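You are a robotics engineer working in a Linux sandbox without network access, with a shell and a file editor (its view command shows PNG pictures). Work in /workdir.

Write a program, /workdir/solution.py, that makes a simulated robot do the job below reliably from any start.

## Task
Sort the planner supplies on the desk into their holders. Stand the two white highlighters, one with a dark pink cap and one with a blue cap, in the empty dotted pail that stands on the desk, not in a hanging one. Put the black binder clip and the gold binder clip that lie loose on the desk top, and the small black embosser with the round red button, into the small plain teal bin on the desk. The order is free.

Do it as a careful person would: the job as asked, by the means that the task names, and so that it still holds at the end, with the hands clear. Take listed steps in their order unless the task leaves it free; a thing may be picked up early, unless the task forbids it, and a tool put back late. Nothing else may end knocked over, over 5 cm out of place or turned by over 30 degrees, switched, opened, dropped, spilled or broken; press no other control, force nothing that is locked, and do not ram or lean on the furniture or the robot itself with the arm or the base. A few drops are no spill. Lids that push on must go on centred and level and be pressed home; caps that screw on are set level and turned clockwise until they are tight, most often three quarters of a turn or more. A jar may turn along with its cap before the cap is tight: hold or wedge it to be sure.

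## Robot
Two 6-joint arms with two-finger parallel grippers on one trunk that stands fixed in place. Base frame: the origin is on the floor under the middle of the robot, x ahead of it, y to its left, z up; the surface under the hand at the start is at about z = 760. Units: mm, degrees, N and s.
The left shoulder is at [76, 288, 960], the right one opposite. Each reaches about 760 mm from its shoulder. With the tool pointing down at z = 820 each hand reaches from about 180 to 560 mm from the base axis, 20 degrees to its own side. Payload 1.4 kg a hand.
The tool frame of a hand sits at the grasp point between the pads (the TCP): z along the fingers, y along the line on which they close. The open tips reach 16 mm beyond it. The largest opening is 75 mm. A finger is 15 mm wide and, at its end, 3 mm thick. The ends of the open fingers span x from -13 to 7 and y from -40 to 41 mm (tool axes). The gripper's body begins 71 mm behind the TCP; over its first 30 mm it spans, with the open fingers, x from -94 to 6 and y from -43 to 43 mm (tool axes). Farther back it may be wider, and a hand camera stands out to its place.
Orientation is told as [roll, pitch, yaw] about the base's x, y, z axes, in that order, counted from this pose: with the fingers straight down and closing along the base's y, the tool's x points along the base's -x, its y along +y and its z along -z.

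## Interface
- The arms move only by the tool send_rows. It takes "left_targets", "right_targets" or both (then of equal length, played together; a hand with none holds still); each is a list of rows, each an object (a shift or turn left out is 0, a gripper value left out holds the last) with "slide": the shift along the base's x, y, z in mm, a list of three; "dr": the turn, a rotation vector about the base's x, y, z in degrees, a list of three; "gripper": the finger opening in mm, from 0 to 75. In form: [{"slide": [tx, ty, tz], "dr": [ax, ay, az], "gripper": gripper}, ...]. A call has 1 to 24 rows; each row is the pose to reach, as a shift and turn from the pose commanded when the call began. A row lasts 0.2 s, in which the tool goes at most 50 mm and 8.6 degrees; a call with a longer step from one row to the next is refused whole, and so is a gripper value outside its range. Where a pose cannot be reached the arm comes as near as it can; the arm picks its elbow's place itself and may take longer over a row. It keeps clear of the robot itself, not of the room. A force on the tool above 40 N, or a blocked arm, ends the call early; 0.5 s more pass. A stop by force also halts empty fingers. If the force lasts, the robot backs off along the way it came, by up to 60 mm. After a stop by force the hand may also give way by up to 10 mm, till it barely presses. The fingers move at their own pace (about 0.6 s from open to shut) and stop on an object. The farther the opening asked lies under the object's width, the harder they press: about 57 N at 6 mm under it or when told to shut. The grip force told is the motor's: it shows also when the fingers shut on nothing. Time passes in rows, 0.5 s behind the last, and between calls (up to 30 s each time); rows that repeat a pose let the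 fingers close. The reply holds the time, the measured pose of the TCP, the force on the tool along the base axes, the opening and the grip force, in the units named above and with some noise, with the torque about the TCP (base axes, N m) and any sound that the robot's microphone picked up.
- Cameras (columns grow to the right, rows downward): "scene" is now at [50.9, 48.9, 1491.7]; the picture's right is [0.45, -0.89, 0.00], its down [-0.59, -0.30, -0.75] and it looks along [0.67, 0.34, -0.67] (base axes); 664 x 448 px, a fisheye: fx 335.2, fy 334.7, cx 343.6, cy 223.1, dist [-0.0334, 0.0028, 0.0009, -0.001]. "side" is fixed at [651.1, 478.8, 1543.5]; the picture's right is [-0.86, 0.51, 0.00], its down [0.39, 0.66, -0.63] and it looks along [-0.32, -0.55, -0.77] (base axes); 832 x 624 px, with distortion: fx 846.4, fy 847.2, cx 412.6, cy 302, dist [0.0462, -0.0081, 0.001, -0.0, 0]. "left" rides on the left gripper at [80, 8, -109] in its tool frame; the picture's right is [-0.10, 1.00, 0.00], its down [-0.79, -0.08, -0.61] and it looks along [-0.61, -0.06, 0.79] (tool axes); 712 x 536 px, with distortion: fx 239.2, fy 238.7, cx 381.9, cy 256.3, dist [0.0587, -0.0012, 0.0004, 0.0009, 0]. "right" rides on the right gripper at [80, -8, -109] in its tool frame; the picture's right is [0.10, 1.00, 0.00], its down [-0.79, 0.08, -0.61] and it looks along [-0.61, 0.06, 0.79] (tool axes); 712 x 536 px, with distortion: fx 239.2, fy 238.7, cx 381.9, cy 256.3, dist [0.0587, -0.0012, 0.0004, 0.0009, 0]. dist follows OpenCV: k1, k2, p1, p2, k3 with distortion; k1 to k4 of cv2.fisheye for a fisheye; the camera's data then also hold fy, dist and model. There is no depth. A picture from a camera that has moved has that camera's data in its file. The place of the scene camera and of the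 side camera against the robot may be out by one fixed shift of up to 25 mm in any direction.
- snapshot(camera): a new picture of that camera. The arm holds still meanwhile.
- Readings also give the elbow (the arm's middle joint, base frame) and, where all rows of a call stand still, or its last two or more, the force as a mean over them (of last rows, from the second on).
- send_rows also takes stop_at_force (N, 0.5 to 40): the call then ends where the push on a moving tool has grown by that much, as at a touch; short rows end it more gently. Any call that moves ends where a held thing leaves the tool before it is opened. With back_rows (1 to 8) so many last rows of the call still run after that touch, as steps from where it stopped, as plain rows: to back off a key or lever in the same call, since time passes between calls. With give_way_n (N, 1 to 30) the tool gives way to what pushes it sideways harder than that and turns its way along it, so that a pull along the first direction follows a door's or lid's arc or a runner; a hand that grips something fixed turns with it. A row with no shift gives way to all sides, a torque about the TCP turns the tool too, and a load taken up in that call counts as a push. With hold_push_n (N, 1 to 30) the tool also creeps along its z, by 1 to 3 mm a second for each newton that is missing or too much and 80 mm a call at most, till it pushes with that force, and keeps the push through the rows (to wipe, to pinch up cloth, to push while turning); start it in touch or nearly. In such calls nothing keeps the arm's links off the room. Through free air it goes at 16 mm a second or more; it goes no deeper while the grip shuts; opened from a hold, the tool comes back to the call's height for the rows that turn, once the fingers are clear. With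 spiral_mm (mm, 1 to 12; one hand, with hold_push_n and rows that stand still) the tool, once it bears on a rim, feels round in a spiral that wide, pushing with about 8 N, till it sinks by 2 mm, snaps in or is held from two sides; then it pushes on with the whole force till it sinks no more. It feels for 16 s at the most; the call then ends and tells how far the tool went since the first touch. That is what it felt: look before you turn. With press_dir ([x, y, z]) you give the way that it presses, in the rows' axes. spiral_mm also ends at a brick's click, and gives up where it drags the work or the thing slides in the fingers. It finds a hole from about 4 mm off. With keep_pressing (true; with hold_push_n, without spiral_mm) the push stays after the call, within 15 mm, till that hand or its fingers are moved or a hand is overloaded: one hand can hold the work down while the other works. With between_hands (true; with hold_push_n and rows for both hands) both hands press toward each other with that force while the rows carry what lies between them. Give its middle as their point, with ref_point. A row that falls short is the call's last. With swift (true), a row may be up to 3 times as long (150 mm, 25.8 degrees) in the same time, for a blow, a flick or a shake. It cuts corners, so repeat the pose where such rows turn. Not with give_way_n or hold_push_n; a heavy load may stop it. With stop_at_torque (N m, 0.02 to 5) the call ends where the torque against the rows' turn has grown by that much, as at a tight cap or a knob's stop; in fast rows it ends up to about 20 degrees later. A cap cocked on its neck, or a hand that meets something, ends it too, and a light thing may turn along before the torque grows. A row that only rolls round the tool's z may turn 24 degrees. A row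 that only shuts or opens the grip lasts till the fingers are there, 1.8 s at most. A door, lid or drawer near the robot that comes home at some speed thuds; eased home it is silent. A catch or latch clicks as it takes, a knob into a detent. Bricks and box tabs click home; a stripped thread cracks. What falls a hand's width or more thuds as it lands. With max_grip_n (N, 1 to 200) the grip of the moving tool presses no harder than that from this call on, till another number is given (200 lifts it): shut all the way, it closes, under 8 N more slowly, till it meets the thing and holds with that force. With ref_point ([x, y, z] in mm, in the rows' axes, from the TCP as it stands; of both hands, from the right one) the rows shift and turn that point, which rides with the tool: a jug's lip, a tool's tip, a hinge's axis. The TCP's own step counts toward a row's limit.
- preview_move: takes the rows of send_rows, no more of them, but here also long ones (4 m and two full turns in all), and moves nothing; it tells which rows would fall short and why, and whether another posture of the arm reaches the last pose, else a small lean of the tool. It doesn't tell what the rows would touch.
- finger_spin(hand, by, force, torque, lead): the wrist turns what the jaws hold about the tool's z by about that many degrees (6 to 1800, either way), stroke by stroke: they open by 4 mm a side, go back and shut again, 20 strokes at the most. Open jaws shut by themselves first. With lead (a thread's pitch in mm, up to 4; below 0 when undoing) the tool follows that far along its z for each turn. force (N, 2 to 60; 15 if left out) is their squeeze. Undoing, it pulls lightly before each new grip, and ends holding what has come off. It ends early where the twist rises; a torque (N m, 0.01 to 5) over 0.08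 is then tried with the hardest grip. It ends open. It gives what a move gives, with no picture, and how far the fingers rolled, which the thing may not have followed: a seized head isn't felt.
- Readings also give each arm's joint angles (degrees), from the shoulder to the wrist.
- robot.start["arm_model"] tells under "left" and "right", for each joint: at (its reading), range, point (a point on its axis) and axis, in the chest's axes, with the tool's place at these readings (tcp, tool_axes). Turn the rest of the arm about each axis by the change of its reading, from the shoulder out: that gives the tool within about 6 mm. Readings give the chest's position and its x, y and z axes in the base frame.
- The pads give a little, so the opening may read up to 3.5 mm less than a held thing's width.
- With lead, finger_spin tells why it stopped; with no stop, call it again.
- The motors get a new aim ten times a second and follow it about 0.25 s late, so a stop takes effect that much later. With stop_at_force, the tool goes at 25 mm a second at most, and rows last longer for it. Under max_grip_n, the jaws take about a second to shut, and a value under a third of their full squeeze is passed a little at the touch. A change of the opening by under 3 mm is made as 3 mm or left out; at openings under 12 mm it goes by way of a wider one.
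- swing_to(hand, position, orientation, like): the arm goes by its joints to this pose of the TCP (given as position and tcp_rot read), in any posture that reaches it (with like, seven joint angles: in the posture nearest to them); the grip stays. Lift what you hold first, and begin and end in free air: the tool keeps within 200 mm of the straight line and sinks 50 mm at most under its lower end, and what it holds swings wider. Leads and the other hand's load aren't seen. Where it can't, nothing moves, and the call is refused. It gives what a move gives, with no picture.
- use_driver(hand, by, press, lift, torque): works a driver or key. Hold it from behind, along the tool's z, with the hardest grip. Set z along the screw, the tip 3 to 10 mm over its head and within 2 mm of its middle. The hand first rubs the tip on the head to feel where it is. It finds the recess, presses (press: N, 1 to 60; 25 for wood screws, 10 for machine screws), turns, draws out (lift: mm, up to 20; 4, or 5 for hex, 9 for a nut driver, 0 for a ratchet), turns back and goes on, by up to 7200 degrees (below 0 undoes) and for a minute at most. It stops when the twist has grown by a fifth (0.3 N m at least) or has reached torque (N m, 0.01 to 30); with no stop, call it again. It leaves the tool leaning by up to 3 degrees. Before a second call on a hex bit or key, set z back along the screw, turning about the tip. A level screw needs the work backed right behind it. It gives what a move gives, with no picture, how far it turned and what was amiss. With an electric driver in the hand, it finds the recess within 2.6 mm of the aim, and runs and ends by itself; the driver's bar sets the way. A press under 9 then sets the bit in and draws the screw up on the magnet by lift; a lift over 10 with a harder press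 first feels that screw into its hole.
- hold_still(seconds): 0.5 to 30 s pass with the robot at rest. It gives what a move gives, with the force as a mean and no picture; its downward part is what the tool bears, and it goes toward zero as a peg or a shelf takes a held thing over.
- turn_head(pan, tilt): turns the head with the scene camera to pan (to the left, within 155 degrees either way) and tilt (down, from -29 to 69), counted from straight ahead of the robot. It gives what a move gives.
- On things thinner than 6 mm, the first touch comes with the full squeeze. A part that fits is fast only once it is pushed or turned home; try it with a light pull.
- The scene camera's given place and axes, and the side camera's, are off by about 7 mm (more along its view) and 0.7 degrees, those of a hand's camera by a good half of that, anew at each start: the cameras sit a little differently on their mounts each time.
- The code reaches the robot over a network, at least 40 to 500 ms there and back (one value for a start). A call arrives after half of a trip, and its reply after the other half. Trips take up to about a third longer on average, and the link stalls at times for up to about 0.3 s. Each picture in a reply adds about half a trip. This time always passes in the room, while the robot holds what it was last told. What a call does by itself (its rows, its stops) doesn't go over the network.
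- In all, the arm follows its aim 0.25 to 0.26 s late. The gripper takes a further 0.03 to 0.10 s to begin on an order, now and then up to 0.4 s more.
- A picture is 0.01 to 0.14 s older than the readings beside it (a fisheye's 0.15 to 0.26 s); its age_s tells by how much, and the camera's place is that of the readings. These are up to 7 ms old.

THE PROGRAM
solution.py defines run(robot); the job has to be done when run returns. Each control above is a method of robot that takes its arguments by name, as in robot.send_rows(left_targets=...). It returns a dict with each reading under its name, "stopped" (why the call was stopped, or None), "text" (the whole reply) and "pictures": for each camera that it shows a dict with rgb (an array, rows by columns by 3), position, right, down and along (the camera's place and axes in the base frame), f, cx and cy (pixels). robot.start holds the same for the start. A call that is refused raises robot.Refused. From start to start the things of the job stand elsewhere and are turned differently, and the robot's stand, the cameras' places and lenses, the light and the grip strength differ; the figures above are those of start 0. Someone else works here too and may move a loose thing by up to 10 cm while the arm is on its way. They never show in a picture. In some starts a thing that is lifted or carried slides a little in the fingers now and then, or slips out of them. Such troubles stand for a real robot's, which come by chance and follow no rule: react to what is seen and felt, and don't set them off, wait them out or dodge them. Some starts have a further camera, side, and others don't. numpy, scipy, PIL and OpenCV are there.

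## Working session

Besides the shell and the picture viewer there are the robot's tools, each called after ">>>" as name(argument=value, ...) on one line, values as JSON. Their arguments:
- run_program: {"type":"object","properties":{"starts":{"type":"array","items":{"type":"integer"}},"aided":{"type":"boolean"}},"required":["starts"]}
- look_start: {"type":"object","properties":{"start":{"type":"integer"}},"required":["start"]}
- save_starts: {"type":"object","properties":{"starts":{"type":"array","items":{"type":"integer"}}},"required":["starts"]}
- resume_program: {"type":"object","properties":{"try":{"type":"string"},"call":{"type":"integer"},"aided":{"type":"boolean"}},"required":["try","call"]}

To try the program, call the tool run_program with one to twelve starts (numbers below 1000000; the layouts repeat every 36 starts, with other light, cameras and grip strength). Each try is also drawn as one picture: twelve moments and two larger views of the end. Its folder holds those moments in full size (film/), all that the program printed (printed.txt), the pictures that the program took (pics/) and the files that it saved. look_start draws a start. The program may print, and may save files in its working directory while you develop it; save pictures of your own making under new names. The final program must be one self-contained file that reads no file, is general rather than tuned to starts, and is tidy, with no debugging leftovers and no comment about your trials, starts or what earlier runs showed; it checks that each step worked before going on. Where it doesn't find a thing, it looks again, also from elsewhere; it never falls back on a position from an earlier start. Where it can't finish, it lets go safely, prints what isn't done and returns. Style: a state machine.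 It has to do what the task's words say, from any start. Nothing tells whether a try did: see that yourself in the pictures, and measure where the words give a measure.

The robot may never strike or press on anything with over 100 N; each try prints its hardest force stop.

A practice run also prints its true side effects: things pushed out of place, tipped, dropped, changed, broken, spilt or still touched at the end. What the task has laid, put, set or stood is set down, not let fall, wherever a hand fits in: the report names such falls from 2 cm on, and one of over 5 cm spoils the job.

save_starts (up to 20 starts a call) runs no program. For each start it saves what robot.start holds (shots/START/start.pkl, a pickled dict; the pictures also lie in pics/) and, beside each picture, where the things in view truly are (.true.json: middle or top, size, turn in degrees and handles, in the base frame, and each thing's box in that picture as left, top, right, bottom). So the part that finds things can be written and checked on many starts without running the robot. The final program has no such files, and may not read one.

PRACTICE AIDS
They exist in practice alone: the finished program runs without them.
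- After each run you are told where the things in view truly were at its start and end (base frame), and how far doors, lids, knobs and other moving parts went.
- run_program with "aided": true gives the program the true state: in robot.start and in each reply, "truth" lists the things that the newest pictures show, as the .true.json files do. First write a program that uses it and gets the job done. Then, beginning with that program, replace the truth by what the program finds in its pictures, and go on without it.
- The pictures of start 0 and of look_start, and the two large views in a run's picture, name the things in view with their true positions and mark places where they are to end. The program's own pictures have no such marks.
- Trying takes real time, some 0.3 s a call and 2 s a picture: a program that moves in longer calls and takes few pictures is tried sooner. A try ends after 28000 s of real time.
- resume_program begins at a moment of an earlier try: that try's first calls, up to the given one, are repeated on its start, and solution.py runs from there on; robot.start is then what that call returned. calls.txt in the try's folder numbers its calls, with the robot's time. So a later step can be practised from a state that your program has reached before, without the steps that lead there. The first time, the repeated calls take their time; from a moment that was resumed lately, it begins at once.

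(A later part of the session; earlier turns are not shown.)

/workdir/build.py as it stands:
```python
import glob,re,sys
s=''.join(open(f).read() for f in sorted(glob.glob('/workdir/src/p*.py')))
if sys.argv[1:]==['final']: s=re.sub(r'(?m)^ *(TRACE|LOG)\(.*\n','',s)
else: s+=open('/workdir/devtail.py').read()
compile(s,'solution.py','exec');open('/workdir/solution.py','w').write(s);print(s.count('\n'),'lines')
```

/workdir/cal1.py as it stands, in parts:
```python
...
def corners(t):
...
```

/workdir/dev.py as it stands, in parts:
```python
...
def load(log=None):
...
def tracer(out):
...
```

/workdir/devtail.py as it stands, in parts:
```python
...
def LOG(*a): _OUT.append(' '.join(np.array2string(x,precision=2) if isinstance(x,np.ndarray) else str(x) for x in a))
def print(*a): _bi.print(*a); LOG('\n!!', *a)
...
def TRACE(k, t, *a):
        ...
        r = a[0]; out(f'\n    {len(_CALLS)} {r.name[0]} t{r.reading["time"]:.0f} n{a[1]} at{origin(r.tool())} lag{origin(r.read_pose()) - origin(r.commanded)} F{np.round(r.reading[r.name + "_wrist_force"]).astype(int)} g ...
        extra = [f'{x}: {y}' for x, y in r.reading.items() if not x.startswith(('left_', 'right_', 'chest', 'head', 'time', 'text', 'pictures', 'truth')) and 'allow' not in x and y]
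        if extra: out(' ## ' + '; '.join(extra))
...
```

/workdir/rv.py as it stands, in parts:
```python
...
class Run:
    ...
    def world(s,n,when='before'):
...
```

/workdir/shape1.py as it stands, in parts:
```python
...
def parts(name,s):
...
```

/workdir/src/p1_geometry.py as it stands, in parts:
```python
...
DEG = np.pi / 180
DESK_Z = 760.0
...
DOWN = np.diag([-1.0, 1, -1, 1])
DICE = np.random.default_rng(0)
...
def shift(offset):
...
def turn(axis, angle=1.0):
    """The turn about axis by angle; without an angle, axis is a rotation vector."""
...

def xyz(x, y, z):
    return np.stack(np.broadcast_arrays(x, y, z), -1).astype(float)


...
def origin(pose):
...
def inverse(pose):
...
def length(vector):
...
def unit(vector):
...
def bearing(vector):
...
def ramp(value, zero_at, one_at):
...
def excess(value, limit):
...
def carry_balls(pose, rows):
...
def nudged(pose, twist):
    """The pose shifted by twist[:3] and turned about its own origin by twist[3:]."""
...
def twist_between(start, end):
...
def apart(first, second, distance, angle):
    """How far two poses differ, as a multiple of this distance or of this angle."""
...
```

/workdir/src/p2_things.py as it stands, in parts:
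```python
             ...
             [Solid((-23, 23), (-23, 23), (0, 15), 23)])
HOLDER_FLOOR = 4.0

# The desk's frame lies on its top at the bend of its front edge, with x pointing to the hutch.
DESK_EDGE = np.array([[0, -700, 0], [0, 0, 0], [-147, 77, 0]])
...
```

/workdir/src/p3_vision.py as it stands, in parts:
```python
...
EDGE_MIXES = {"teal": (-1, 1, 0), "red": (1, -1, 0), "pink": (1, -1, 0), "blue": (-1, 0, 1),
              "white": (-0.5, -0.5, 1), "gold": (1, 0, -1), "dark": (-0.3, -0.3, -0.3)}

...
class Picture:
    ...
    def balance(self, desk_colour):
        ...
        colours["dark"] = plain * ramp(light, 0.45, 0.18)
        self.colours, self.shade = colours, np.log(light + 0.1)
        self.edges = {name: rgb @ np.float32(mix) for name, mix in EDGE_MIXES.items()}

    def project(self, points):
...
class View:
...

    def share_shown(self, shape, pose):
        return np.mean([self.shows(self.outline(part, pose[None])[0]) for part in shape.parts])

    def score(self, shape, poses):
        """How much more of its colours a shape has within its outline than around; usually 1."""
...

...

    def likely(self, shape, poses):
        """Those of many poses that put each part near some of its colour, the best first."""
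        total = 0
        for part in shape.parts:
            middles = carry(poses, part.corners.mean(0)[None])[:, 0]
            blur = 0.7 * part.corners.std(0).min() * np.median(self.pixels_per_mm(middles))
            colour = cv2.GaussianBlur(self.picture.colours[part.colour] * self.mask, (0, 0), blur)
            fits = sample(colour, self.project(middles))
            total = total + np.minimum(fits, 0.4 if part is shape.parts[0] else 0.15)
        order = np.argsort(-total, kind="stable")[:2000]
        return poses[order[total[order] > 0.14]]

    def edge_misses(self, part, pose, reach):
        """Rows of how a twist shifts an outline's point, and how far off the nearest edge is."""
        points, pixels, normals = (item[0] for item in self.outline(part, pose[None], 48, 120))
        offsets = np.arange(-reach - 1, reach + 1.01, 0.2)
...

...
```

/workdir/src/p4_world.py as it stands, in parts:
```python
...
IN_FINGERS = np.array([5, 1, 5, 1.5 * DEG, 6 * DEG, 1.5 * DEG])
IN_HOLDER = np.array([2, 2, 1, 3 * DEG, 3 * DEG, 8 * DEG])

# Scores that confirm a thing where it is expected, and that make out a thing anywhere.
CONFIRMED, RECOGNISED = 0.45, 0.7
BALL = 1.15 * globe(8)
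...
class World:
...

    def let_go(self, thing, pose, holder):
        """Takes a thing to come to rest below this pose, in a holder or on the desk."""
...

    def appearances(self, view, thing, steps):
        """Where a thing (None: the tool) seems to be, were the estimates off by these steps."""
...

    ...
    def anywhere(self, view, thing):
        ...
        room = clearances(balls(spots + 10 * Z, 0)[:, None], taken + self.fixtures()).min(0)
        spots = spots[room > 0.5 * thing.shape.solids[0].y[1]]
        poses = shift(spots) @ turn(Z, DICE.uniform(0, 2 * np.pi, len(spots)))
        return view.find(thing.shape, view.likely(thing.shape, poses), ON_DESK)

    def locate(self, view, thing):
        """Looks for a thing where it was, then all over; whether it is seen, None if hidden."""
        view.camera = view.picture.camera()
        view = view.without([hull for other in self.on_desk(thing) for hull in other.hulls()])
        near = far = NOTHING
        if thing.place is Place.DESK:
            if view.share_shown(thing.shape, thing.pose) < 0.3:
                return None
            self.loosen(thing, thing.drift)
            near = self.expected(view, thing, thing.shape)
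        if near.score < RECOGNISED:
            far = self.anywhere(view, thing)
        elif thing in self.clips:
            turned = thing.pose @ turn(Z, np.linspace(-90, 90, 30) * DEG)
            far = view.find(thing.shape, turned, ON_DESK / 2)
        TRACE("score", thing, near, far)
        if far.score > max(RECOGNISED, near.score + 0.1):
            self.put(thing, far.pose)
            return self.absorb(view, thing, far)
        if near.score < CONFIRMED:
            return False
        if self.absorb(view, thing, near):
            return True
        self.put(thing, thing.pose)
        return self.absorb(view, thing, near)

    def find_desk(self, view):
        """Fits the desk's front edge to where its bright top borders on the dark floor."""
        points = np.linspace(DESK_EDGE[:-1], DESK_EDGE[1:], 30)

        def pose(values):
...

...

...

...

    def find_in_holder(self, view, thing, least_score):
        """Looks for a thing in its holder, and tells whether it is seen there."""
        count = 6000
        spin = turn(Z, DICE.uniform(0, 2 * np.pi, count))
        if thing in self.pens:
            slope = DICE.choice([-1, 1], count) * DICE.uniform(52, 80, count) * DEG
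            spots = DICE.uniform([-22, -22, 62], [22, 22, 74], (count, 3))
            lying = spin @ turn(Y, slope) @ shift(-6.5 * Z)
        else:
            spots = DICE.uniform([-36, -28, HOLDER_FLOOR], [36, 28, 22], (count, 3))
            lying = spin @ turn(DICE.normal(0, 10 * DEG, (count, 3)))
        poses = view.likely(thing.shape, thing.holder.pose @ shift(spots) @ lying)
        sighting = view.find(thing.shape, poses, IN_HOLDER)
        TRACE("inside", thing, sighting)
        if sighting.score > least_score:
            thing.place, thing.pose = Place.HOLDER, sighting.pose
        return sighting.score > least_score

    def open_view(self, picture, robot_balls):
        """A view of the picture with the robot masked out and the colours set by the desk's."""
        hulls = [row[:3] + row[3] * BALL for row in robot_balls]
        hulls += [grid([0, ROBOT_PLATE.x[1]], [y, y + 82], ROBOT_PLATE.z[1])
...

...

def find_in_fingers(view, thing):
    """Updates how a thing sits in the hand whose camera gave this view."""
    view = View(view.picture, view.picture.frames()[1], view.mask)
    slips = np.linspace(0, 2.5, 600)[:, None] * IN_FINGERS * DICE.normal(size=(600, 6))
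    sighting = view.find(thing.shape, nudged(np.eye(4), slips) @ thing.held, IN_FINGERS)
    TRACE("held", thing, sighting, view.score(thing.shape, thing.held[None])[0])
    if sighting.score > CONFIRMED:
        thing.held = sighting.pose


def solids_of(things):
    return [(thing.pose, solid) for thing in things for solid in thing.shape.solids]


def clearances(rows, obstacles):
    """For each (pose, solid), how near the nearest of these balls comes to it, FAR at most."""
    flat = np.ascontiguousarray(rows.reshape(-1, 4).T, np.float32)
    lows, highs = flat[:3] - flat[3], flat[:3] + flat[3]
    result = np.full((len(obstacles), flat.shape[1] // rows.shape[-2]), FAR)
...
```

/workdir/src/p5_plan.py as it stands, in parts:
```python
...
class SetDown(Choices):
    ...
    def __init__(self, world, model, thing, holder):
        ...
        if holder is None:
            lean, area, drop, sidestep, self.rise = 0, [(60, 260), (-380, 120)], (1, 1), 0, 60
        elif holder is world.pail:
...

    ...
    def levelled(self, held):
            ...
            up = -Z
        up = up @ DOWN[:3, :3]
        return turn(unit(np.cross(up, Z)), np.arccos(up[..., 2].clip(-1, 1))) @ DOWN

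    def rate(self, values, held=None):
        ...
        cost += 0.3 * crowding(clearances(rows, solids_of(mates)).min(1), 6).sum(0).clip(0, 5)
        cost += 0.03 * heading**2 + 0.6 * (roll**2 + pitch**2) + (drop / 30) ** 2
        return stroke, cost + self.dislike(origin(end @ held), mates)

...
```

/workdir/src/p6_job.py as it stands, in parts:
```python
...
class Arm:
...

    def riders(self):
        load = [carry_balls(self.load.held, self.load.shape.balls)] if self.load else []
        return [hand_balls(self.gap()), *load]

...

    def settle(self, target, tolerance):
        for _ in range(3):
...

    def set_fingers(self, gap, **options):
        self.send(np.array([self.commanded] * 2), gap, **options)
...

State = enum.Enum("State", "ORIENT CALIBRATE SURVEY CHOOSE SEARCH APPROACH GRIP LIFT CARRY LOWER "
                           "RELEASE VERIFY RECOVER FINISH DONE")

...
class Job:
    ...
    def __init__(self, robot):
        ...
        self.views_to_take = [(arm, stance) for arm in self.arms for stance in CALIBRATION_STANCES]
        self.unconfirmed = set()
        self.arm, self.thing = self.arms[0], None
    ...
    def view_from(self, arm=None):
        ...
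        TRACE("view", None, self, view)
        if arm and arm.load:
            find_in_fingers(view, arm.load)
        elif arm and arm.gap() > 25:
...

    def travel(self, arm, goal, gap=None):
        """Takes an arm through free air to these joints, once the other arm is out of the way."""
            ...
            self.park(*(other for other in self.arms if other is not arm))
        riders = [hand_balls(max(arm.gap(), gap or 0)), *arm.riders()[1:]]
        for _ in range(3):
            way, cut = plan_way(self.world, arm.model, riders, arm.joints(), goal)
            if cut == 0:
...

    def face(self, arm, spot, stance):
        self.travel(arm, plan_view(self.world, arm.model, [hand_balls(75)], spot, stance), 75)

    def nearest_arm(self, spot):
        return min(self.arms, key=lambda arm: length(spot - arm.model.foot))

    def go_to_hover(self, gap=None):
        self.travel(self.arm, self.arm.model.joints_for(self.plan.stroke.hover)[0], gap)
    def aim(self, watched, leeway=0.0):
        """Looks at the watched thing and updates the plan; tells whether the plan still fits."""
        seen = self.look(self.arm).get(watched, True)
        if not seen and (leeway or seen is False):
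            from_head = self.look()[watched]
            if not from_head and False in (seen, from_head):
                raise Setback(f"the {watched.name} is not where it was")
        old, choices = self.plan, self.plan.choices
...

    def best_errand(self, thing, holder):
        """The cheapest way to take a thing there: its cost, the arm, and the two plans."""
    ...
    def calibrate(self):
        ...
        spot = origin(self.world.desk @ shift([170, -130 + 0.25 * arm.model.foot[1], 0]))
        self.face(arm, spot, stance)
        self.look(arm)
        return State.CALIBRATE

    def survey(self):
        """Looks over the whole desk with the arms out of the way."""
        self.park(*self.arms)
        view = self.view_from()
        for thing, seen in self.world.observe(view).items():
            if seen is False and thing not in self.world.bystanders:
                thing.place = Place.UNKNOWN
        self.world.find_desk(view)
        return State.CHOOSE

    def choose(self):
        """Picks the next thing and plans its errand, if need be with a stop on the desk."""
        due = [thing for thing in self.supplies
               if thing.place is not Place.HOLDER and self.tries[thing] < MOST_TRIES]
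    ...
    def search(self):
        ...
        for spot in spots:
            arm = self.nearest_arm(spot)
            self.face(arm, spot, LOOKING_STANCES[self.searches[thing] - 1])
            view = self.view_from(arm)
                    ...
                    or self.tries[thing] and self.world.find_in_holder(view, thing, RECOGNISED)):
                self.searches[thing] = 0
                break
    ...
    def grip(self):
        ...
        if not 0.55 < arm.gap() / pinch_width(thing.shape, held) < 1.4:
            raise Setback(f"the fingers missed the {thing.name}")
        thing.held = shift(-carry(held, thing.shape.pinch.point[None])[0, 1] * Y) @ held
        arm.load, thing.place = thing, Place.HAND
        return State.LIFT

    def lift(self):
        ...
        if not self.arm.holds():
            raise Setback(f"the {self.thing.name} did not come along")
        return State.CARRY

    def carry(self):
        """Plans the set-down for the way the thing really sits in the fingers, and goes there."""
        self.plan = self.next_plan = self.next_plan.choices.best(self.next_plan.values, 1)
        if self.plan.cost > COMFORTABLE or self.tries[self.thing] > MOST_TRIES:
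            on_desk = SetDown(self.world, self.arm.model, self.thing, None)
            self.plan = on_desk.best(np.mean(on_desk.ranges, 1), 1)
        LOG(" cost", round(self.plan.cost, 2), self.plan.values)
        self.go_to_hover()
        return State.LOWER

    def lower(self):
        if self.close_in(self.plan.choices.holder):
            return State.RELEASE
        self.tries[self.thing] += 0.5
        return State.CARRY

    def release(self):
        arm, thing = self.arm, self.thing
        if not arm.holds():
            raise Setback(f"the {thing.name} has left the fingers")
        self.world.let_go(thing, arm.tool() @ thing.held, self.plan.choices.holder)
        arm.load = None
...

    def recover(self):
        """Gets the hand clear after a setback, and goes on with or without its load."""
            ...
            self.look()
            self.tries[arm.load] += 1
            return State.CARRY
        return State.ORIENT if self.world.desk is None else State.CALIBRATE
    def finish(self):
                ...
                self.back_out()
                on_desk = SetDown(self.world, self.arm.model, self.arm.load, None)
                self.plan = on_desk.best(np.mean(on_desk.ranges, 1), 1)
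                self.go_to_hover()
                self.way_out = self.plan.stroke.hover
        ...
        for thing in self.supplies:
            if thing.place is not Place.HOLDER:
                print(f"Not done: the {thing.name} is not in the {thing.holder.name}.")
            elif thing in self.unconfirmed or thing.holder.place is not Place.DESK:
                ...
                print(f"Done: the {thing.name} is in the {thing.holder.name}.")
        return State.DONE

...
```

View /workdir/v/a.png

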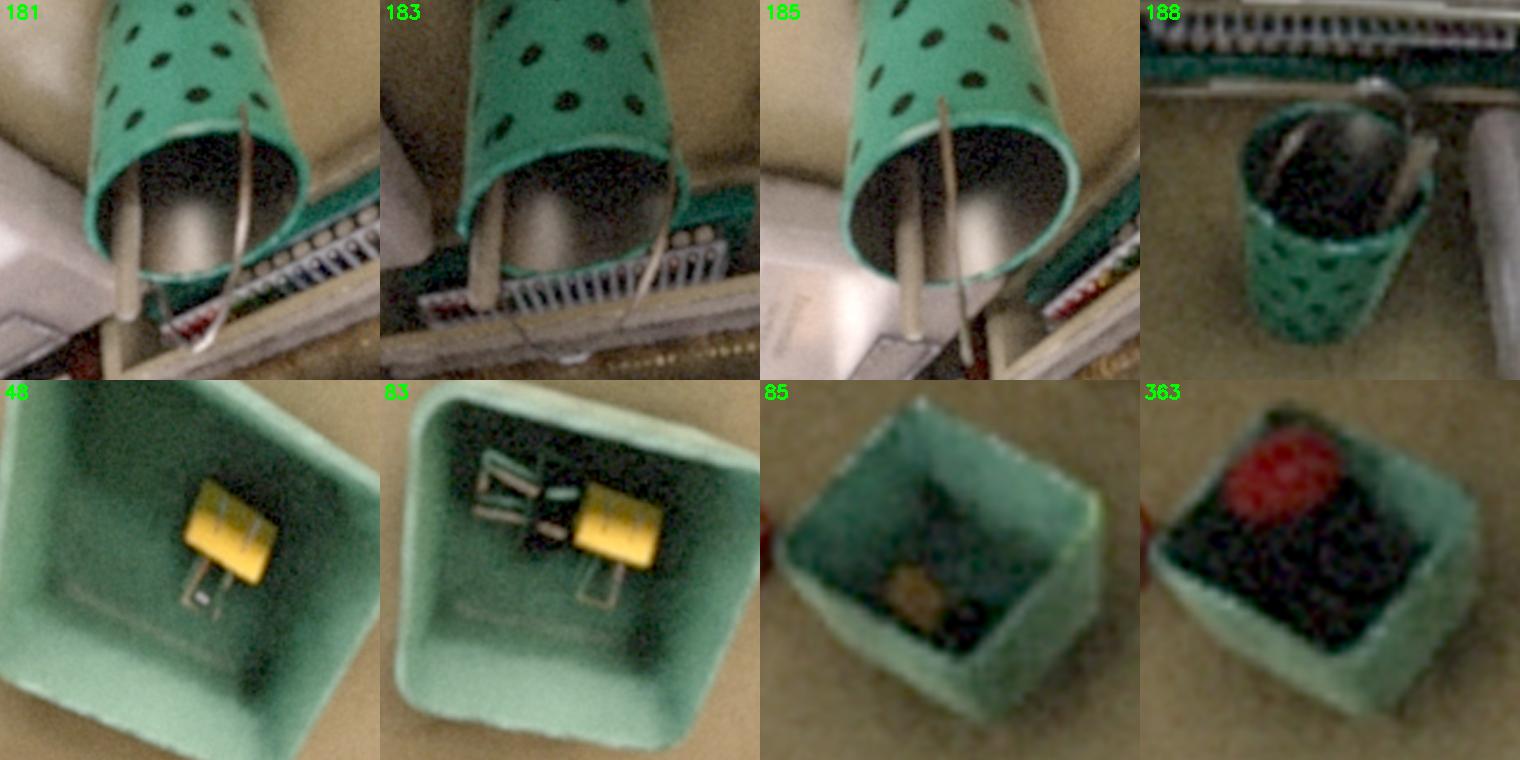

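```bash
cd /workdir && cat > ed.py <<'EOF'
import glob
def sub(old,new):
    hits=[f for f in glob.glob('/workdir/src/p*.py')+['/workdir/devtail.py'] if old in open(f).read()]
    assert len(hits)==1 and open(hits[0]).read().count(old)==1,(len(hits),old[:80])
    s=open(hits[0]).read();open(hits[0],'w').write(s.replace(old,new))
def between(a,b,new):
    """replace from the start of a up to (not including) b"""
    hits=[f for f in glob.glob('/workdir/src/p*.py') if a in open(f).read()]
    assert len(hits)==1 and open(hits[0]).read().count(a)==1,(len(hits),a)
    s=open(hits[0]).read();i=s.index(a);j=s.index(b,i+len(a));open(hits[0],'w').write(s[:i]+new+s[j:])
EOF
cp -r src src_v1; python3 - <<'EOF'
from ed import *
sub('''        self.colours, self.shade = colours, np.log(light + 0.1)
''','''        self.colours, self.shade = colours, np.log(light + 0.1)
        colours["pale"] = plain * ramp(self.shade - cv2.GaussianBlur(self.shade, (0, 0), 6), 0, 0.25)
''')
sub('''"gold": (1, 0, -1), "dark": (-0.3, -0.3, -0.3)}''','''"gold": (1, 0, -1), "dark": (-0.3, -0.3, -0.3),
              "pale": (0.3, 0.3, 0.3)}''')
between('    def share_shown(','    def score(','''    def shares_shown(self, shape, pose):
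        return np.array([self.shows(self.outline(part, pose[None])[0]).mean()
                         for part in shape.parts])

    def looks_down_on(self, points):
        return unit(origin(self.camera) - points)[..., 2] > np.sin(22 * DEG)

''')
sub('''        spots = spots[room > 0.5 * thing.shape.solids[0].y[1]]
        poses = shift(spots) @ turn(Z, DICE.uniform(0, 2 * np.pi, len(spots)))
''','''        spots = spots[(room > 0.5 * thing.shape.solids[0].y[1]) & view.looks_down_on(spots)]
        poses = shift(spots) @ turn(Z, DICE.uniform(0, 2 * np.pi, len(spots)))
''')
between('    def likely(','    def edge_misses','''    def likely(self, shape, poses):
        """Those of many poses that put each part near some of its colour, the best first."""
        if len(poses) == 0:
            return poses
        total = 0
        for part in shape.parts:
            middles = carry(poses, part.corners.mean(0)[None])[:, 0]
            blur = 0.7 * part.corners.std(0).min() * np.median(self.pixels_per_mm(middles))
            colour = cv2.GaussianBlur(self.picture.colours[part.colour] * self.mask, (0, 0), blur)
            fits = sample(colour, self.project(middles))
            total = total + np.minimum(fits, 0.4 if part is shape.parts[0] else 0.15)
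        order = np.argsort(-total, kind="stable")[:2000]
        return poses[order[total[order] > 0.14]]

''')
between('    def locate(','    def find_desk','''    def locate(self, view, thing):
        """Looks for a thing where it was, then all over; whether it is seen, None if unclear."""
        view.camera = view.picture.camera()
        view = view.without([hull for other in self.on_desk(thing) for hull in other.hulls()])
        near, far, plain_sight = NOTHING, NOTHING, True
        if thing.place is Place.DESK:
            shares = view.shares_shown(thing.shape, thing.pose)
            if shares.mean() < 0.3:
                return None
            plain_sight = shares.mean() > 0.5 and view.looks_down_on(origin(thing.pose))
            self.loosen(thing, thing.drift)
            near = self.expected(view, thing, thing.shape)
        if plain_sight and near.score < RECOGNISED:
            far = self.anywhere(view, thing)
        elif plain_sight and thing in self.clips:
            turned = thing.pose @ turn(Z, np.linspace(-90, 90, 30) * DEG)
            far = view.find(thing.shape, turned, ON_DESK / 2)
        TRACE("score", thing, near, far)
        if (far.score > max(RECOGNISED, 0.5 * near.score + 0.6, near.score + 0.1)
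                and view.shares_shown(thing.shape, far.pose).min() > 0.5):
            self.put(thing, far.pose)
            return self.absorb(view, thing, far)
        if near.score < CONFIRMED:
            return False if plain_sight and near.score < MISSING else None
        if self.absorb(view, thing, near):
            return True
        self.put(thing, thing.pose)
        return self.absorb(view, thing, near)

''')
sub('''# Scores that confirm a thing where it is expected, and that make out a thing anywhere.
CONFIRMED, RECOGNISED = 0.45, 0.7''','''# Scores that rule a thing out or confirm it where it is expected, or make it out anywhere.
MISSING, CONFIRMED, RECOGNISED = 0.3, 0.45, 0.7''')
between('    def find_in_holder(','    def open_view','''    def find_in_holder(self, view, thing, least_score):
        """Looks for a thing in its holder, and tells whether it is seen there."""
        hull, shape, count = thing.holder.hulls()[0], thing.shape, 10000
        opening = view.mask - view.without([hull[hull[:, 2] > hull[:, 2].mean()]]).mask
        view = View(view.picture, view.camera, view.without([hull]).mask | opening)
        spin = turn(Z, DICE.uniform(0, 2 * np.pi, count))
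        if thing in self.pens:
            shape = shape._replace(parts=[shape.parts[0], shape.parts[1]._replace(colour="pale")])
            foot = DICE.uniform([-27, -27, HOLDER_FLOOR], [27, 27, HOLDER_FLOOR], (count, 3))
            poses = (spin @ shift(foot) @ tipped(unit(PAIL_REST - foot)) @ shift(67.5 * Z)
                     @ turn(Y, DICE.choice([-90, 90], count) * DEG) @ shift(-6.5 * Z))
        else:
            spots = DICE.uniform([-36, -28, HOLDER_FLOOR], [36, 28, 12], (count, 3))
            poses = shift(spots) @ spin @ turn(DICE.normal(0, 10 * DEG, (count, 3)))
        sighting = view.find(shape, view.likely(shape, thing.holder.pose @ poses), IN_HOLDER)
        TRACE("inside", thing, sighting)
        if sighting.score > least_score:
            thing.place, thing.pose = Place.HOLDER, sighting.pose
        return sighting.score > least_score

''')
sub('IN_HOLDER = np.array([2, 2, 1, 3 * DEG, 3 * DEG, 8 * DEG])','IN_HOLDER = np.array([1.5, 1.5, 0.5, 1.5 * DEG, 1.5 * DEG, 8 * DEG])')
sub('HOLDER_FLOOR = 4.0\n','HOLDER_FLOOR = 4.0\nPAIL_REST = np.array([41, 0, 108])  # where the middle of a pen that leans on the rim passes it\n')
sub('''def xyz(x, y, z):''','''def tipped(direction):
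    """The least turn that takes Z to this direction."""
    return turn(unit(np.cross(Z, direction)), np.arccos(direction[..., 2].clip(-1, 1)))


def xyz(x, y, z):''')
sub('''        up = up @ DOWN[:3, :3]
        return turn(unit(np.cross(up, Z)), np.arccos(up[..., 2].clip(-1, 1))) @ DOWN
''','''        return inverse(tipped(up @ DOWN[:3, :3])) @ DOWN
''')
between('def find_in_fingers(','def solids_of','''def find_in_fingers(view, thing):
    """Updates how a thing sits in the hand whose camera gave this view, if it has clearly slid."""
    view = View(view.picture, view.picture.frames()[1], view.mask)

    def slid(amounts):
        return nudged(np.eye(4), amounts * IN_FINGERS) @ thing.held

    def cost(amounts):
        return 0.06 * length(amounts) - view.score(thing.shape, slid(amounts))

    seeds = np.linspace(0, 2, 500)[:, None] * DICE.normal(size=(500, 6))
    amounts, least = cheapest(cost, [(-5, 5)] * 6, 0, 5, [seeds])
    TRACE("held", thing, Sighting(slid(amounts), -least, 0, 0), -cost(seeds[:1])[0])
    if -least > RECOGNISED:
        thing.held = slid(amounts)


''')
EOF
cat > t3.py <<'EOF'
from rv import *
m=load();R=Run('008',m)
out=[];m.TRACE=tracer(out.append)
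for n in(181,183,185,188,189,6,15,17,21,23):
    M,W,v=R.view(n,'after');out.clear()
    for t in W.pens:
        W.find_in_holder(v,t,0);out.append(str(m.origin(t.pose)))
    print(n,*out)
for n in(47+1,83,85,360,363,6,12,23):
    M,W,v=R.view(n,'after');out.clear()
    for t in W.clips+[W.embosser]:
        if W.find_in_holder(v,t,0.01):out.append(str(m.origin(t.pose)))
    print(n,*out)
for first,ns in((34,(34,36,40)),(65,(65,67,71)),(143,(143,145,150,153,158,161,168)),(309,(309,311,315,322,324,335,337,348))):
    for n in ns:
        M,W,v=R.view(n);k=[i for i,t in enumerate(W.things) if t.place==m.Place.HAND][0];t=W.things[k];t.held=R.world(first)[1].things[k].held
        m.TRACE=lambda k,t,s,o:print(n,t.name,f'{o:.2f}>{s.score:.2f}',m.twist_between(t.held,s.pose)/[1,1,1,m.DEG,m.DEG,m.DEG])
        m.find_in_fingers(v,t)
EOF
OMP_NUM_THREADS=1 python3 t3.py
```

```text
181  inside:blue 0.75 [ 553.1 -159.4  827.6]  inside:pink 0.77 [ 553.4 -159.   826.6]
183  inside:blue 0.20 [ 531.4 -123.5  831.6]  inside:pink 0.60 [ 571.2 -162.9  829. ]
185  inside:blue 0.68 [ 548.3 -147.1  821.3]  inside:pink 0.61 [ 549.7 -144.1  818.9]
188  inside:blue 0.73 [ 544.8 -155.3  825.8]  inside:pink 0.73 [ 545.3 -160.4  829.7]
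189  inside:blue 0.69 [ 546.7 -154.3  825.1]  inside:pink 0.69 [ 546.  -154.6  826.4]
6  inside:blue 0.28 [ 573.  -131.8  818.2]  inside:pink 0.33 [ 572.2 -144.2  824.3]
15  inside:blue 0.18 [ 572.7 -145.1  821.7]  inside:pink 0.21 [ 575.3 -145.2  820.8]
17  inside:blue 0.36 [ 600.2 -123.1  828.8]  inside:pink 0.36 [ 599.3 -113.6  829.6]
21  inside:blue 0.24 [ 554.6 -128.6  823.9]  inside:pink 0.25 [ 553.4 -129.8  826.8]
23  inside:blue 0.32 [ 545.  -135.6  826. ]  inside:pink 0.25 [ 548.6 -138.1  823.4]
48  inside:gold 0.94 [472.  238.1 766.6]  inside:black 0.45 [462.4 244.  768.8]  inside:embos 0.07 [469.4 238.  766.3]
83  inside:gold 1.00 [476.1 241.9 769.9]  inside:black 0.68 [465.8 227.7 766.4]  inside:embos 0.26 [469.2 235.3 767.1]
85  inside:gold 0.65 [468.2 240.6 771.5]  inside:black 0.85 [464.5 217.8 768. ]  inside:embos 0.21 [466.1 235.2 770.7]
360  inside:gold 0.60 [460.6 226.4 770.5]  inside:black 0.56 [517.  244.  768.5]  inside:embos 0.90 [506.3 252.3 768.8]
363  inside:gold 0.00  inside:black 0.72 [512.8 229.4 771.8]  inside:embos 1.11 [493.8 236.8 767.8]
6  inside:gold 0.00  inside:black 0.22 [505.  247.8 766.9]  inside:embos 0.03 [499.2 245.  768.7]
12  inside:gold 0.00  inside:black 0.00  inside:embos 0.00
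23  inside:gold 0.00  inside:black 0.00  inside:embos 0.00
34 gold clip 1.04>1.08 [-0.2  0.8  0.2 -0.  -0.4  0.1]
36 gold clip 0.89>0.92 [-3.  -0.2  3.8  0.6 -0.7  0.2]
40 gold clip 0.94>1.11 [ 0.8 -0.1  0.1 -0.   0.1  0.1]
65 black clip 0.83>0.98 [-1.5 -1.3  4.8  0.6 -5.4  0.4]
67 black clip 0.68>0.95 [-2.1  0.1  5.6 -0.5 -4.8 -0. ]
71 black clip 0.83>0.89 [ 0.2  0.   0.4 -0.  -0.2  0. ]
143 blue highlighter 0.92>1.00 [ 0.4 -0.3 -0.4  0.2  0.7 -0. ]
145 blue highlighter 0.46>0.66 [-1.   0.1 -2.5 -0.  -0.6 -0.1]
150 blue highlighter 0.23>0.34 [ -4.6   1.1 -18.5   1.3   8.1   0.8]
153 blue highlighter 0.53>0.56 [-0.4  0.   0.5 -0.  -0.5 -0. ]
158 blue highlighter 0.22>0.39 [-2.9  0.8 -7.1 -0.   1.3  0.9]
161 blue highlighter 0.45>0.58 [-0.6  0.  -1.1  0.   0.4 -0. ]
168 blue highlighter 0.31>0.51 [-9.6  0.2 -8.9  0.8  2.   0.5]
309 embosser 0.55>0.71 [-3.4 -0.5 -0.2 -0.2 -3.4 -0.3]
311 embosser 0.66>0.84 [-1.   0.1 -0.9 -0.2  3.2  0. ]
315 embosser 0.68>0.86 [-2.7 -0.5 -0.4  0.3 -1.  -0.3]
322 embosser 0.55>0.76 [-2.8 -0.5 -0.2  0.3 -1.  -0.4]
324 embosser 0.68>0.87 [-4.  -0.4  1.6  0.1 -3.8 -0.3]
335 embosser 0.53>0.73 [-3.5 -0.6  0.5  0.2 -2.7 -0.3]
337 embosser 0.37>0.52 [-0.1  0.6 -2.9 -0.7  4.7 -0.2]
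348 embosser 0.78>0.86 [-0.   0.8 -0.3 -0.5  3.1  0.2]
```

```bash
cd /workdir && python3 - <<'EOF'
from ed import *
between('    def let_go(','    def appearances','')
sub('''        hull, shape, count = thing.holder.hulls()[0], thing.shape, 10000
''','''        view = view.without([hull for mate in self.contents(thing.holder) for hull in mate.hulls()])
        hull, shape, count = thing.holder.hulls()[0], thing.shape, 10000
''')
sub('''        """Looks for a thing in its holder, and tells whether it is seen there."""''','''        """Looks for a thing through the opening of its holder."""''')
sub('''        return sighting.score > least_score
''','')
sub('''            lean, area, drop, sidestep, self.rise = 0, [(60, 260), (-380, 120)], (1, 1), 0, 60''',
'''            lean, area, drop, sidestep, self.rise = 0.5, [(60, 260), (-380, 120)], (1, 1), 0, 60''')
sub('''        cost += 0.03 * heading**2 + 0.6 * (roll**2 + pitch**2) + (drop / 30) ** 2
''','''        cost += 0.03 * heading**2 + (0.6 if self.holder else 20) * (roll**2 + pitch**2)
        cost += (drop / 30) ** 2 + excess(drop, 17) / 8
''')
between('    def settle(','    def set_fingers','''    def pressing(self):
        """Whether the tool stays farther above its command than friction alone would keep it."""
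        return origin(self.read_pose() - self.commanded)[2] > 11

    def settle(self, target, tolerance):
        for _ in range(3):
            if apart(self.tool(), target, tolerance, 3 * DEG) > 1 and not self.pressing():
                self.glide(target)

''')
sub('''"ORIENT CALIBRATE SURVEY CHOOSE SEARCH APPROACH GRIP LIFT CARRY LOWER "
                           "RELEASE VERIFY''','''"ORIENT CALIBRATE SURVEY CHOOSE SEARCH APPROACH GRIP LIFT SIGHT CARRY "
                           "LOWER RELEASE VERIFY''')
sub('self.unconfirmed = set()','self.delivered = set()')
between('''        if arm and arm.load:
            find_in''','    def travel(','''        if arm and arm.load and self.way_out is None:
            find_in_fingers(view, arm.load)
        elif arm and not arm.load and arm.gap() > 25:
            self.world.find_fingertips(picture, arm.gap())
        if self.arm.load:
            self.arm.load.pose = self.arm.tool() @ self.arm.load.held
            view = view.without(self.arm.load.hulls())
        return view

    def look(self, arm=None):
        """Updates the world from a new picture; tells which things it shows on the desk."""
        view = self.view_from(arm)
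        seen = self.world.observe(view)
        for thing in self.supplies:
            if thing.place is Place.UNKNOWN and self.tries[thing] and seen[thing.holder]:
                least_score = CONFIRMED if thing in self.delivered else RECOGNISED
                self.world.find_in_holder(view, thing, least_score)
        return seen, view

''')
between('    def face(','    def nearest_arm','''    def face(self, arm, spot, stance):
        """Points an arm's camera at a spot and looks; tells which things it shows on the desk."""
        gap = None if arm.load else 75
        self.travel(arm, plan_view(self.world, arm.model, arm.riders(gap), spot, stance), gap)
        return self.look(arm)[0]

''')
sub('''    def riders(self):
        load = [carry_balls(self.load.held, self.load.shape.balls)] if self.load else []
        return [hand_balls(self.gap()), *load]''','''    def riders(self, gap=None):
        """Balls that fill the hand, when it opens to gap, and its load, in the tool frame."""
        load = [carry_balls(self.load.held, self.load.shape.balls)] if self.load else []
        return [hand_balls(max(self.gap(), gap or 0)), *load]''')
sub('''        riders = [hand_balls(max(arm.gap(), gap or 0)), *arm.riders()[1:]]
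''','')
sub('plan_way(self.world, arm.model, riders, arm.joints(), goal)','plan_way(self.world, arm.model, arm.riders(gap), arm.joints(), goal)')
sub('self.look(self.arm).get(watched, True)','self.look(self.arm)[0].get(watched, True)')
sub('self.look()[watched]','self.look()[0][watched]')
sub('''        self.face(arm, spot, stance)
        self.look(arm)
''','''        self.face(arm, spot, stance)
''')
between('    def survey(','    def choose(','''    def survey(self):
        """Looks over the whole desk with the arms out of the way, also for things put away."""
        self.park(*self.arms)
        seen, view = self.look()
        for thing in self.world.things:
            if thing.place is Place.HOLDER:
                self.world.locate(view, thing)
            elif seen[thing] is False and thing not in self.world.bystanders:
                thing.place = Place.UNKNOWN
        self.world.find_desk(view)
        return State.CHOOSE

''')
between('''            arm = self.nearest_arm(spot)
''','''                self.searches[thing] = 0''','''            self.face(self.nearest_arm(spot), spot, LOOKING_STANCES[self.searches[thing] - 1])
            if thing.place is not Place.UNKNOWN:
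''')
sub('''            raise Setback(f"the fingers missed the {thing.name}")''','''            thing.place = Place.UNKNOWN
            raise Setback(f"the fingers missed the {thing.name}")''')
sub('''        arm.load, thing.place = thing, Place.HAND
''','''        arm.load, thing.place = thing, Place.HAND
        self.delivered.discard(thing)
''')
between('''            raise Setback(f"the {self.thing.name} did not come along")''','''        LOG(" cost", round(self.plan.cost''','''            raise Setback(f"the {self.thing.name} did not come along")
        return State.SIGHT if self.next_plan.choices.holder is self.world.pail else State.CARRY

    def sight(self):
        """Makes sure of the holder's place before the hand comes too near to see it."""
        holder = self.thing.holder
        spot = origin(holder.pose) + 40 * Z
        if not any(self.face(self.arm, spot, stance)[holder] for stance in LOOKING_STANCES):
            holder.place = Place.UNKNOWN
        return State.CARRY

    def carry(self):
        """Plans the set-down for the way the thing really sits in the fingers, and goes there."""
        self.plan = self.next_plan = self.next_plan.choices.best(self.next_plan.values, 1)
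        if self.tries[self.thing] > MOST_TRIES or self.thing.holder.place is Place.UNKNOWN:
            self.plan = self.stop_on_desk()
        elif self.plan.cost > COMFORTABLE:
            stop = self.stop_on_desk()
            if stop.cost + COMFORTABLE + self.tries[self.thing] < self.plan.cost:
                self.plan = stop
''')
sub('''    def best_errand(self''','''    def stop_on_desk(self):
        """A plan to lay the load down on a free part of the desk."""
        choices = SetDown(self.world, self.arm.model, self.arm.load, None)
        return choices.best(np.mean(choices.ranges, 1), 1)

    def best_errand(self''')
between('''        self.world.let_go(thing''','    def recover(','''        pose, holder = arm.tool() @ thing.held, self.plan.choices.holder
        self.world.put(thing, shift(xyz(*origin(pose)[:2], DESK_Z)) @ turn(Z, bearing(pose[:3, 0])))
        if holder:
            thing.place = Place.UNKNOWN
            self.delivered.add(thing)
        arm.load = None
        arm.set_fingers(arm.gap() + LET_GO)
        self.back_out()
        return State.VERIFY if holder else State.SURVEY

    def verify(self):
        """Looks into the holder until the thing shows there, or on the desk beside it."""
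        spot = origin(self.thing.holder.pose) + 40 * Z
        for arm, stance in zip([self.arm, self.nearest_arm(spot)], LOOKING_STANCES):
            if self.thing.place is Place.UNKNOWN:
                self.face(arm, spot, stance)
        return State.SURVEY

''')
sub('''            self.look()
            self.tries[arm.load] += 1
            return State.CARRY''','''            self.tries[arm.load] += 1
            return State.SIGHT''')
sub('''                on_desk = SetDown(self.world, self.arm.model, self.arm.load, None)
                self.plan = on_desk.best(np.mean(on_desk.ranges, 1), 1)
''','''                self.plan = self.stop_on_desk()
''')
between('''            if thing.place is not Place.HOLDER:
                print(''','        return State.DONE','''            if thing.place is Place.HOLDER and thing.holder.place is Place.DESK:
                print(f"Done: the {thing.name} is in the {thing.holder.name}.")
            elif thing in self.delivered and thing.place is not Place.DESK:
                print(f"Not seen: the {thing.name} was put in the {thing.holder.name}.")
            else:
                print(f"Not done: the {thing.name} is not in the {thing.holder.name}.")
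''')
sub('''if not x.startswith(('left_',''','''if not x.startswith(('stops so far', 'left_',''')
EOF
python3 build.py; cat t2.py; cat lay.py
```

```text
1579 lines
from dev import *
import lay
m=load(print);np.set_printoptions(precision=2)
def world(n):
    st=pickle.load(open(f'shots/{n}/start.pkl','rb'));M,W=setup(m,st);T=[t for t in lay.truth(n) if t['centre'][2]<860]
    v=W.open_view(m.Picture(st['pictures']['scene'],M['scene']),bodies(m,M,st));m.LOG=lambda *a:0;W.find_desk(v)
    yaw=round(m.bearing(W.desk[:3,0])/(np.pi/4))*np.pi/4;su=[t for t in T if 'succ' in t['name']]
    W.desk=m.shift([*su[0]['centre'][:2],760])@m.turn(m.Z,yaw)@m.shift([-323,1,0]) if su else W.desk
    for t in W.things:
        c=[u for u in T if u['name']==KEY[t.name.split()[-1]]]
        if c: u=c[0];T.remove(u);W.put(t,m.shift([*u['centre'][:2],760])@m.turn(m.Z,u['yaw']*m.DEG)@m.shift([0,7*('clip' in t.name),0]))
    if W.pail.place!=m.Place.DESK: W.locate(v,W.pail)
    return M,W
if __name__=='__main__':
  for n in map(int,sys.argv[1:]):
    M,W=world(n);out=f'{n:2d}';t0=time.time()
    for t in W.clips+W.pens+[W.embosser]:
        if t.holder.place!=m.Place.DESK: continue
        R=[];m.TRACE=lambda k,t,*a:R.append(a)
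        P={h:m.plan_pickup(W,M[h],t,t.holder) for h in('left','right')};h=min(P,key=lambda h:P[h].cost);p=P[h];r=min(R,key=lambda a:a[0])
        held=m.inverse(p.stroke.end)@t.pose;s=m.plan_set_down(W,M[h],t,t.holder,held,[p.values]);t.place=m.Place.HAND
        w,cut=m.plan_way(W,M[h],[m.hand_balls(20),m.carry_balls(held,t.shape.balls)],M[h].joints_for(p.stroke.hover)[0],M[h].joints_for(s.stroke.hover)[0])
        room=m.clearances(m.swept(M[h],s.stroke,np.linspace(0,1,30),m.carry_balls(held,t.shape.balls))[0],m.solids_of([t.holder])).min()
        t.place=m.Place.HOLDER;t.pose=s.stroke.end@held
        if t in W.clips: t.pose=m.shift([*t.pose[:2,3],764])@m.turn(m.Z,m.bearing(t.pose[:3,0]))
        out+=f' |{t.name[:3]} {h[0]} {r[2]:.1f}+{p.cost-r[2]:.1f}>{s.cost:.1f} p{r[1][1]/m.DEG:.0f} d{s.values[5]:.0f} r{room:.0f}'+(f' CUT{cut:.0f}' if cut else '')
    print(out,f'{time.time()-t0:.0f}s',flush=True)
import pickle,json,glob,sys
import numpy as np
def truth(n):
    T={}
    for f in sorted(glob.glob(f'shots/{n}/pics/*.true.json')):
        for t in json.load(open(f))['things']:
            if 'centre' in t: T[(t['name'],tuple(t['centre']))]=t
    return list(T.values())
if __name__=='__main__':
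  for n in range(40):
    s=pickle.load(open(f'shots/{n}/start.pkl','rb'))
    print(n,list(s['pictures']),s['left_position'],s['right_position'],s['head pan, tilt'],s['chest position'])
    print('    ','; '.join(f"{t['name'][:9]} {[int(x) for x in t['centre']]} {t.get('yaw')}" for t in sorted(truth(n),key=lambda t:t['name']) if t['name']!='embosser button'))
```

>>> run_program(starts=[16], aided=true)

```text
start 16: the program ran to its end; ended at 334 s after 185 calls; force stops 0; side effects: none; picture: runs/009_start16/film.png
truly, at the start (base frame, mm): highlighter middle [481.0, 58.0, 766.0], turned -103.0 degrees; third dotted pail top [553.0, -124.0, 764.0], turned 123.0 degrees; highlighter middle [397.0, -150.0, 766.0], turned -72.0 degrees; flower embosser middle [623.0, 19.0, 770.0], turned -95.0 degrees; mini bin middle [473.0, 223.0, 790.0], turned 60.0 degrees; binder clip middle [389.0, -15.0, 768.0], turned -8.0 degrees; binder clip middle [371.0, 86.0, 768.0], turned 103.0 degrees; dotted pail middle [553.0, -124.0, 845.0], turned 123.0 degrees; washi tape roll middle [500.0, 330.0, 767.0], turned -90.0 degrees; artificial succulent middle [645.0, 147.0, 827.0], turned -90.0 degrees; embosser button middle [622.0, 16.0, 801.0], slid to -0.0 (shut 0.0, open 7.0)
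truly, at the end (base frame, mm): highlighter middle [575.0, -140.0, 831.0], turned -62.0 degrees; third dotted pail top [553.0, -124.0, 764.0], turned 123.0 degrees; highlighter middle [528.0, -132.0, 830.0], turned -3.0 degrees; flower embosser middle [476.0, 222.0, 790.0], turned -120.0 degrees; mini bin middle [473.0, 223.0, 790.0], turned 60.0 degrees; binder clip middle [481.0, 201.0, 772.0], turned 58.0 degrees; binder clip middle [454.0, 225.0, 772.0], turned 58.0 degrees; paint brush middle [435.0, 610.0, 764.0], turned -87.0 degrees
truly, parts that move: embosser button slides from 0 (shut) to 7 (open) mm: -0 at the start, -0 to 0.8 on the way, -0 at the end; hutch drawer slides from 0 (shut) to 164 (open) mm: 0 at the start, 0 to 0 on the way, 0 at the end; foil press heat dial turns from 0 (shut) to 100 (open) degrees: 0 at the start, 0 to 0 on the way, 0 at the end
approach: the gold clip is not where it was
Done: the gold clip is in the bin.
Done: the black clip is in the bin.
Done: the blue highlighter is in the pail.
Done: the pink highlighter is in the pail.
Done: the embosser is in the bin.
real 549 cpu 36 calls 185 pics 64
```

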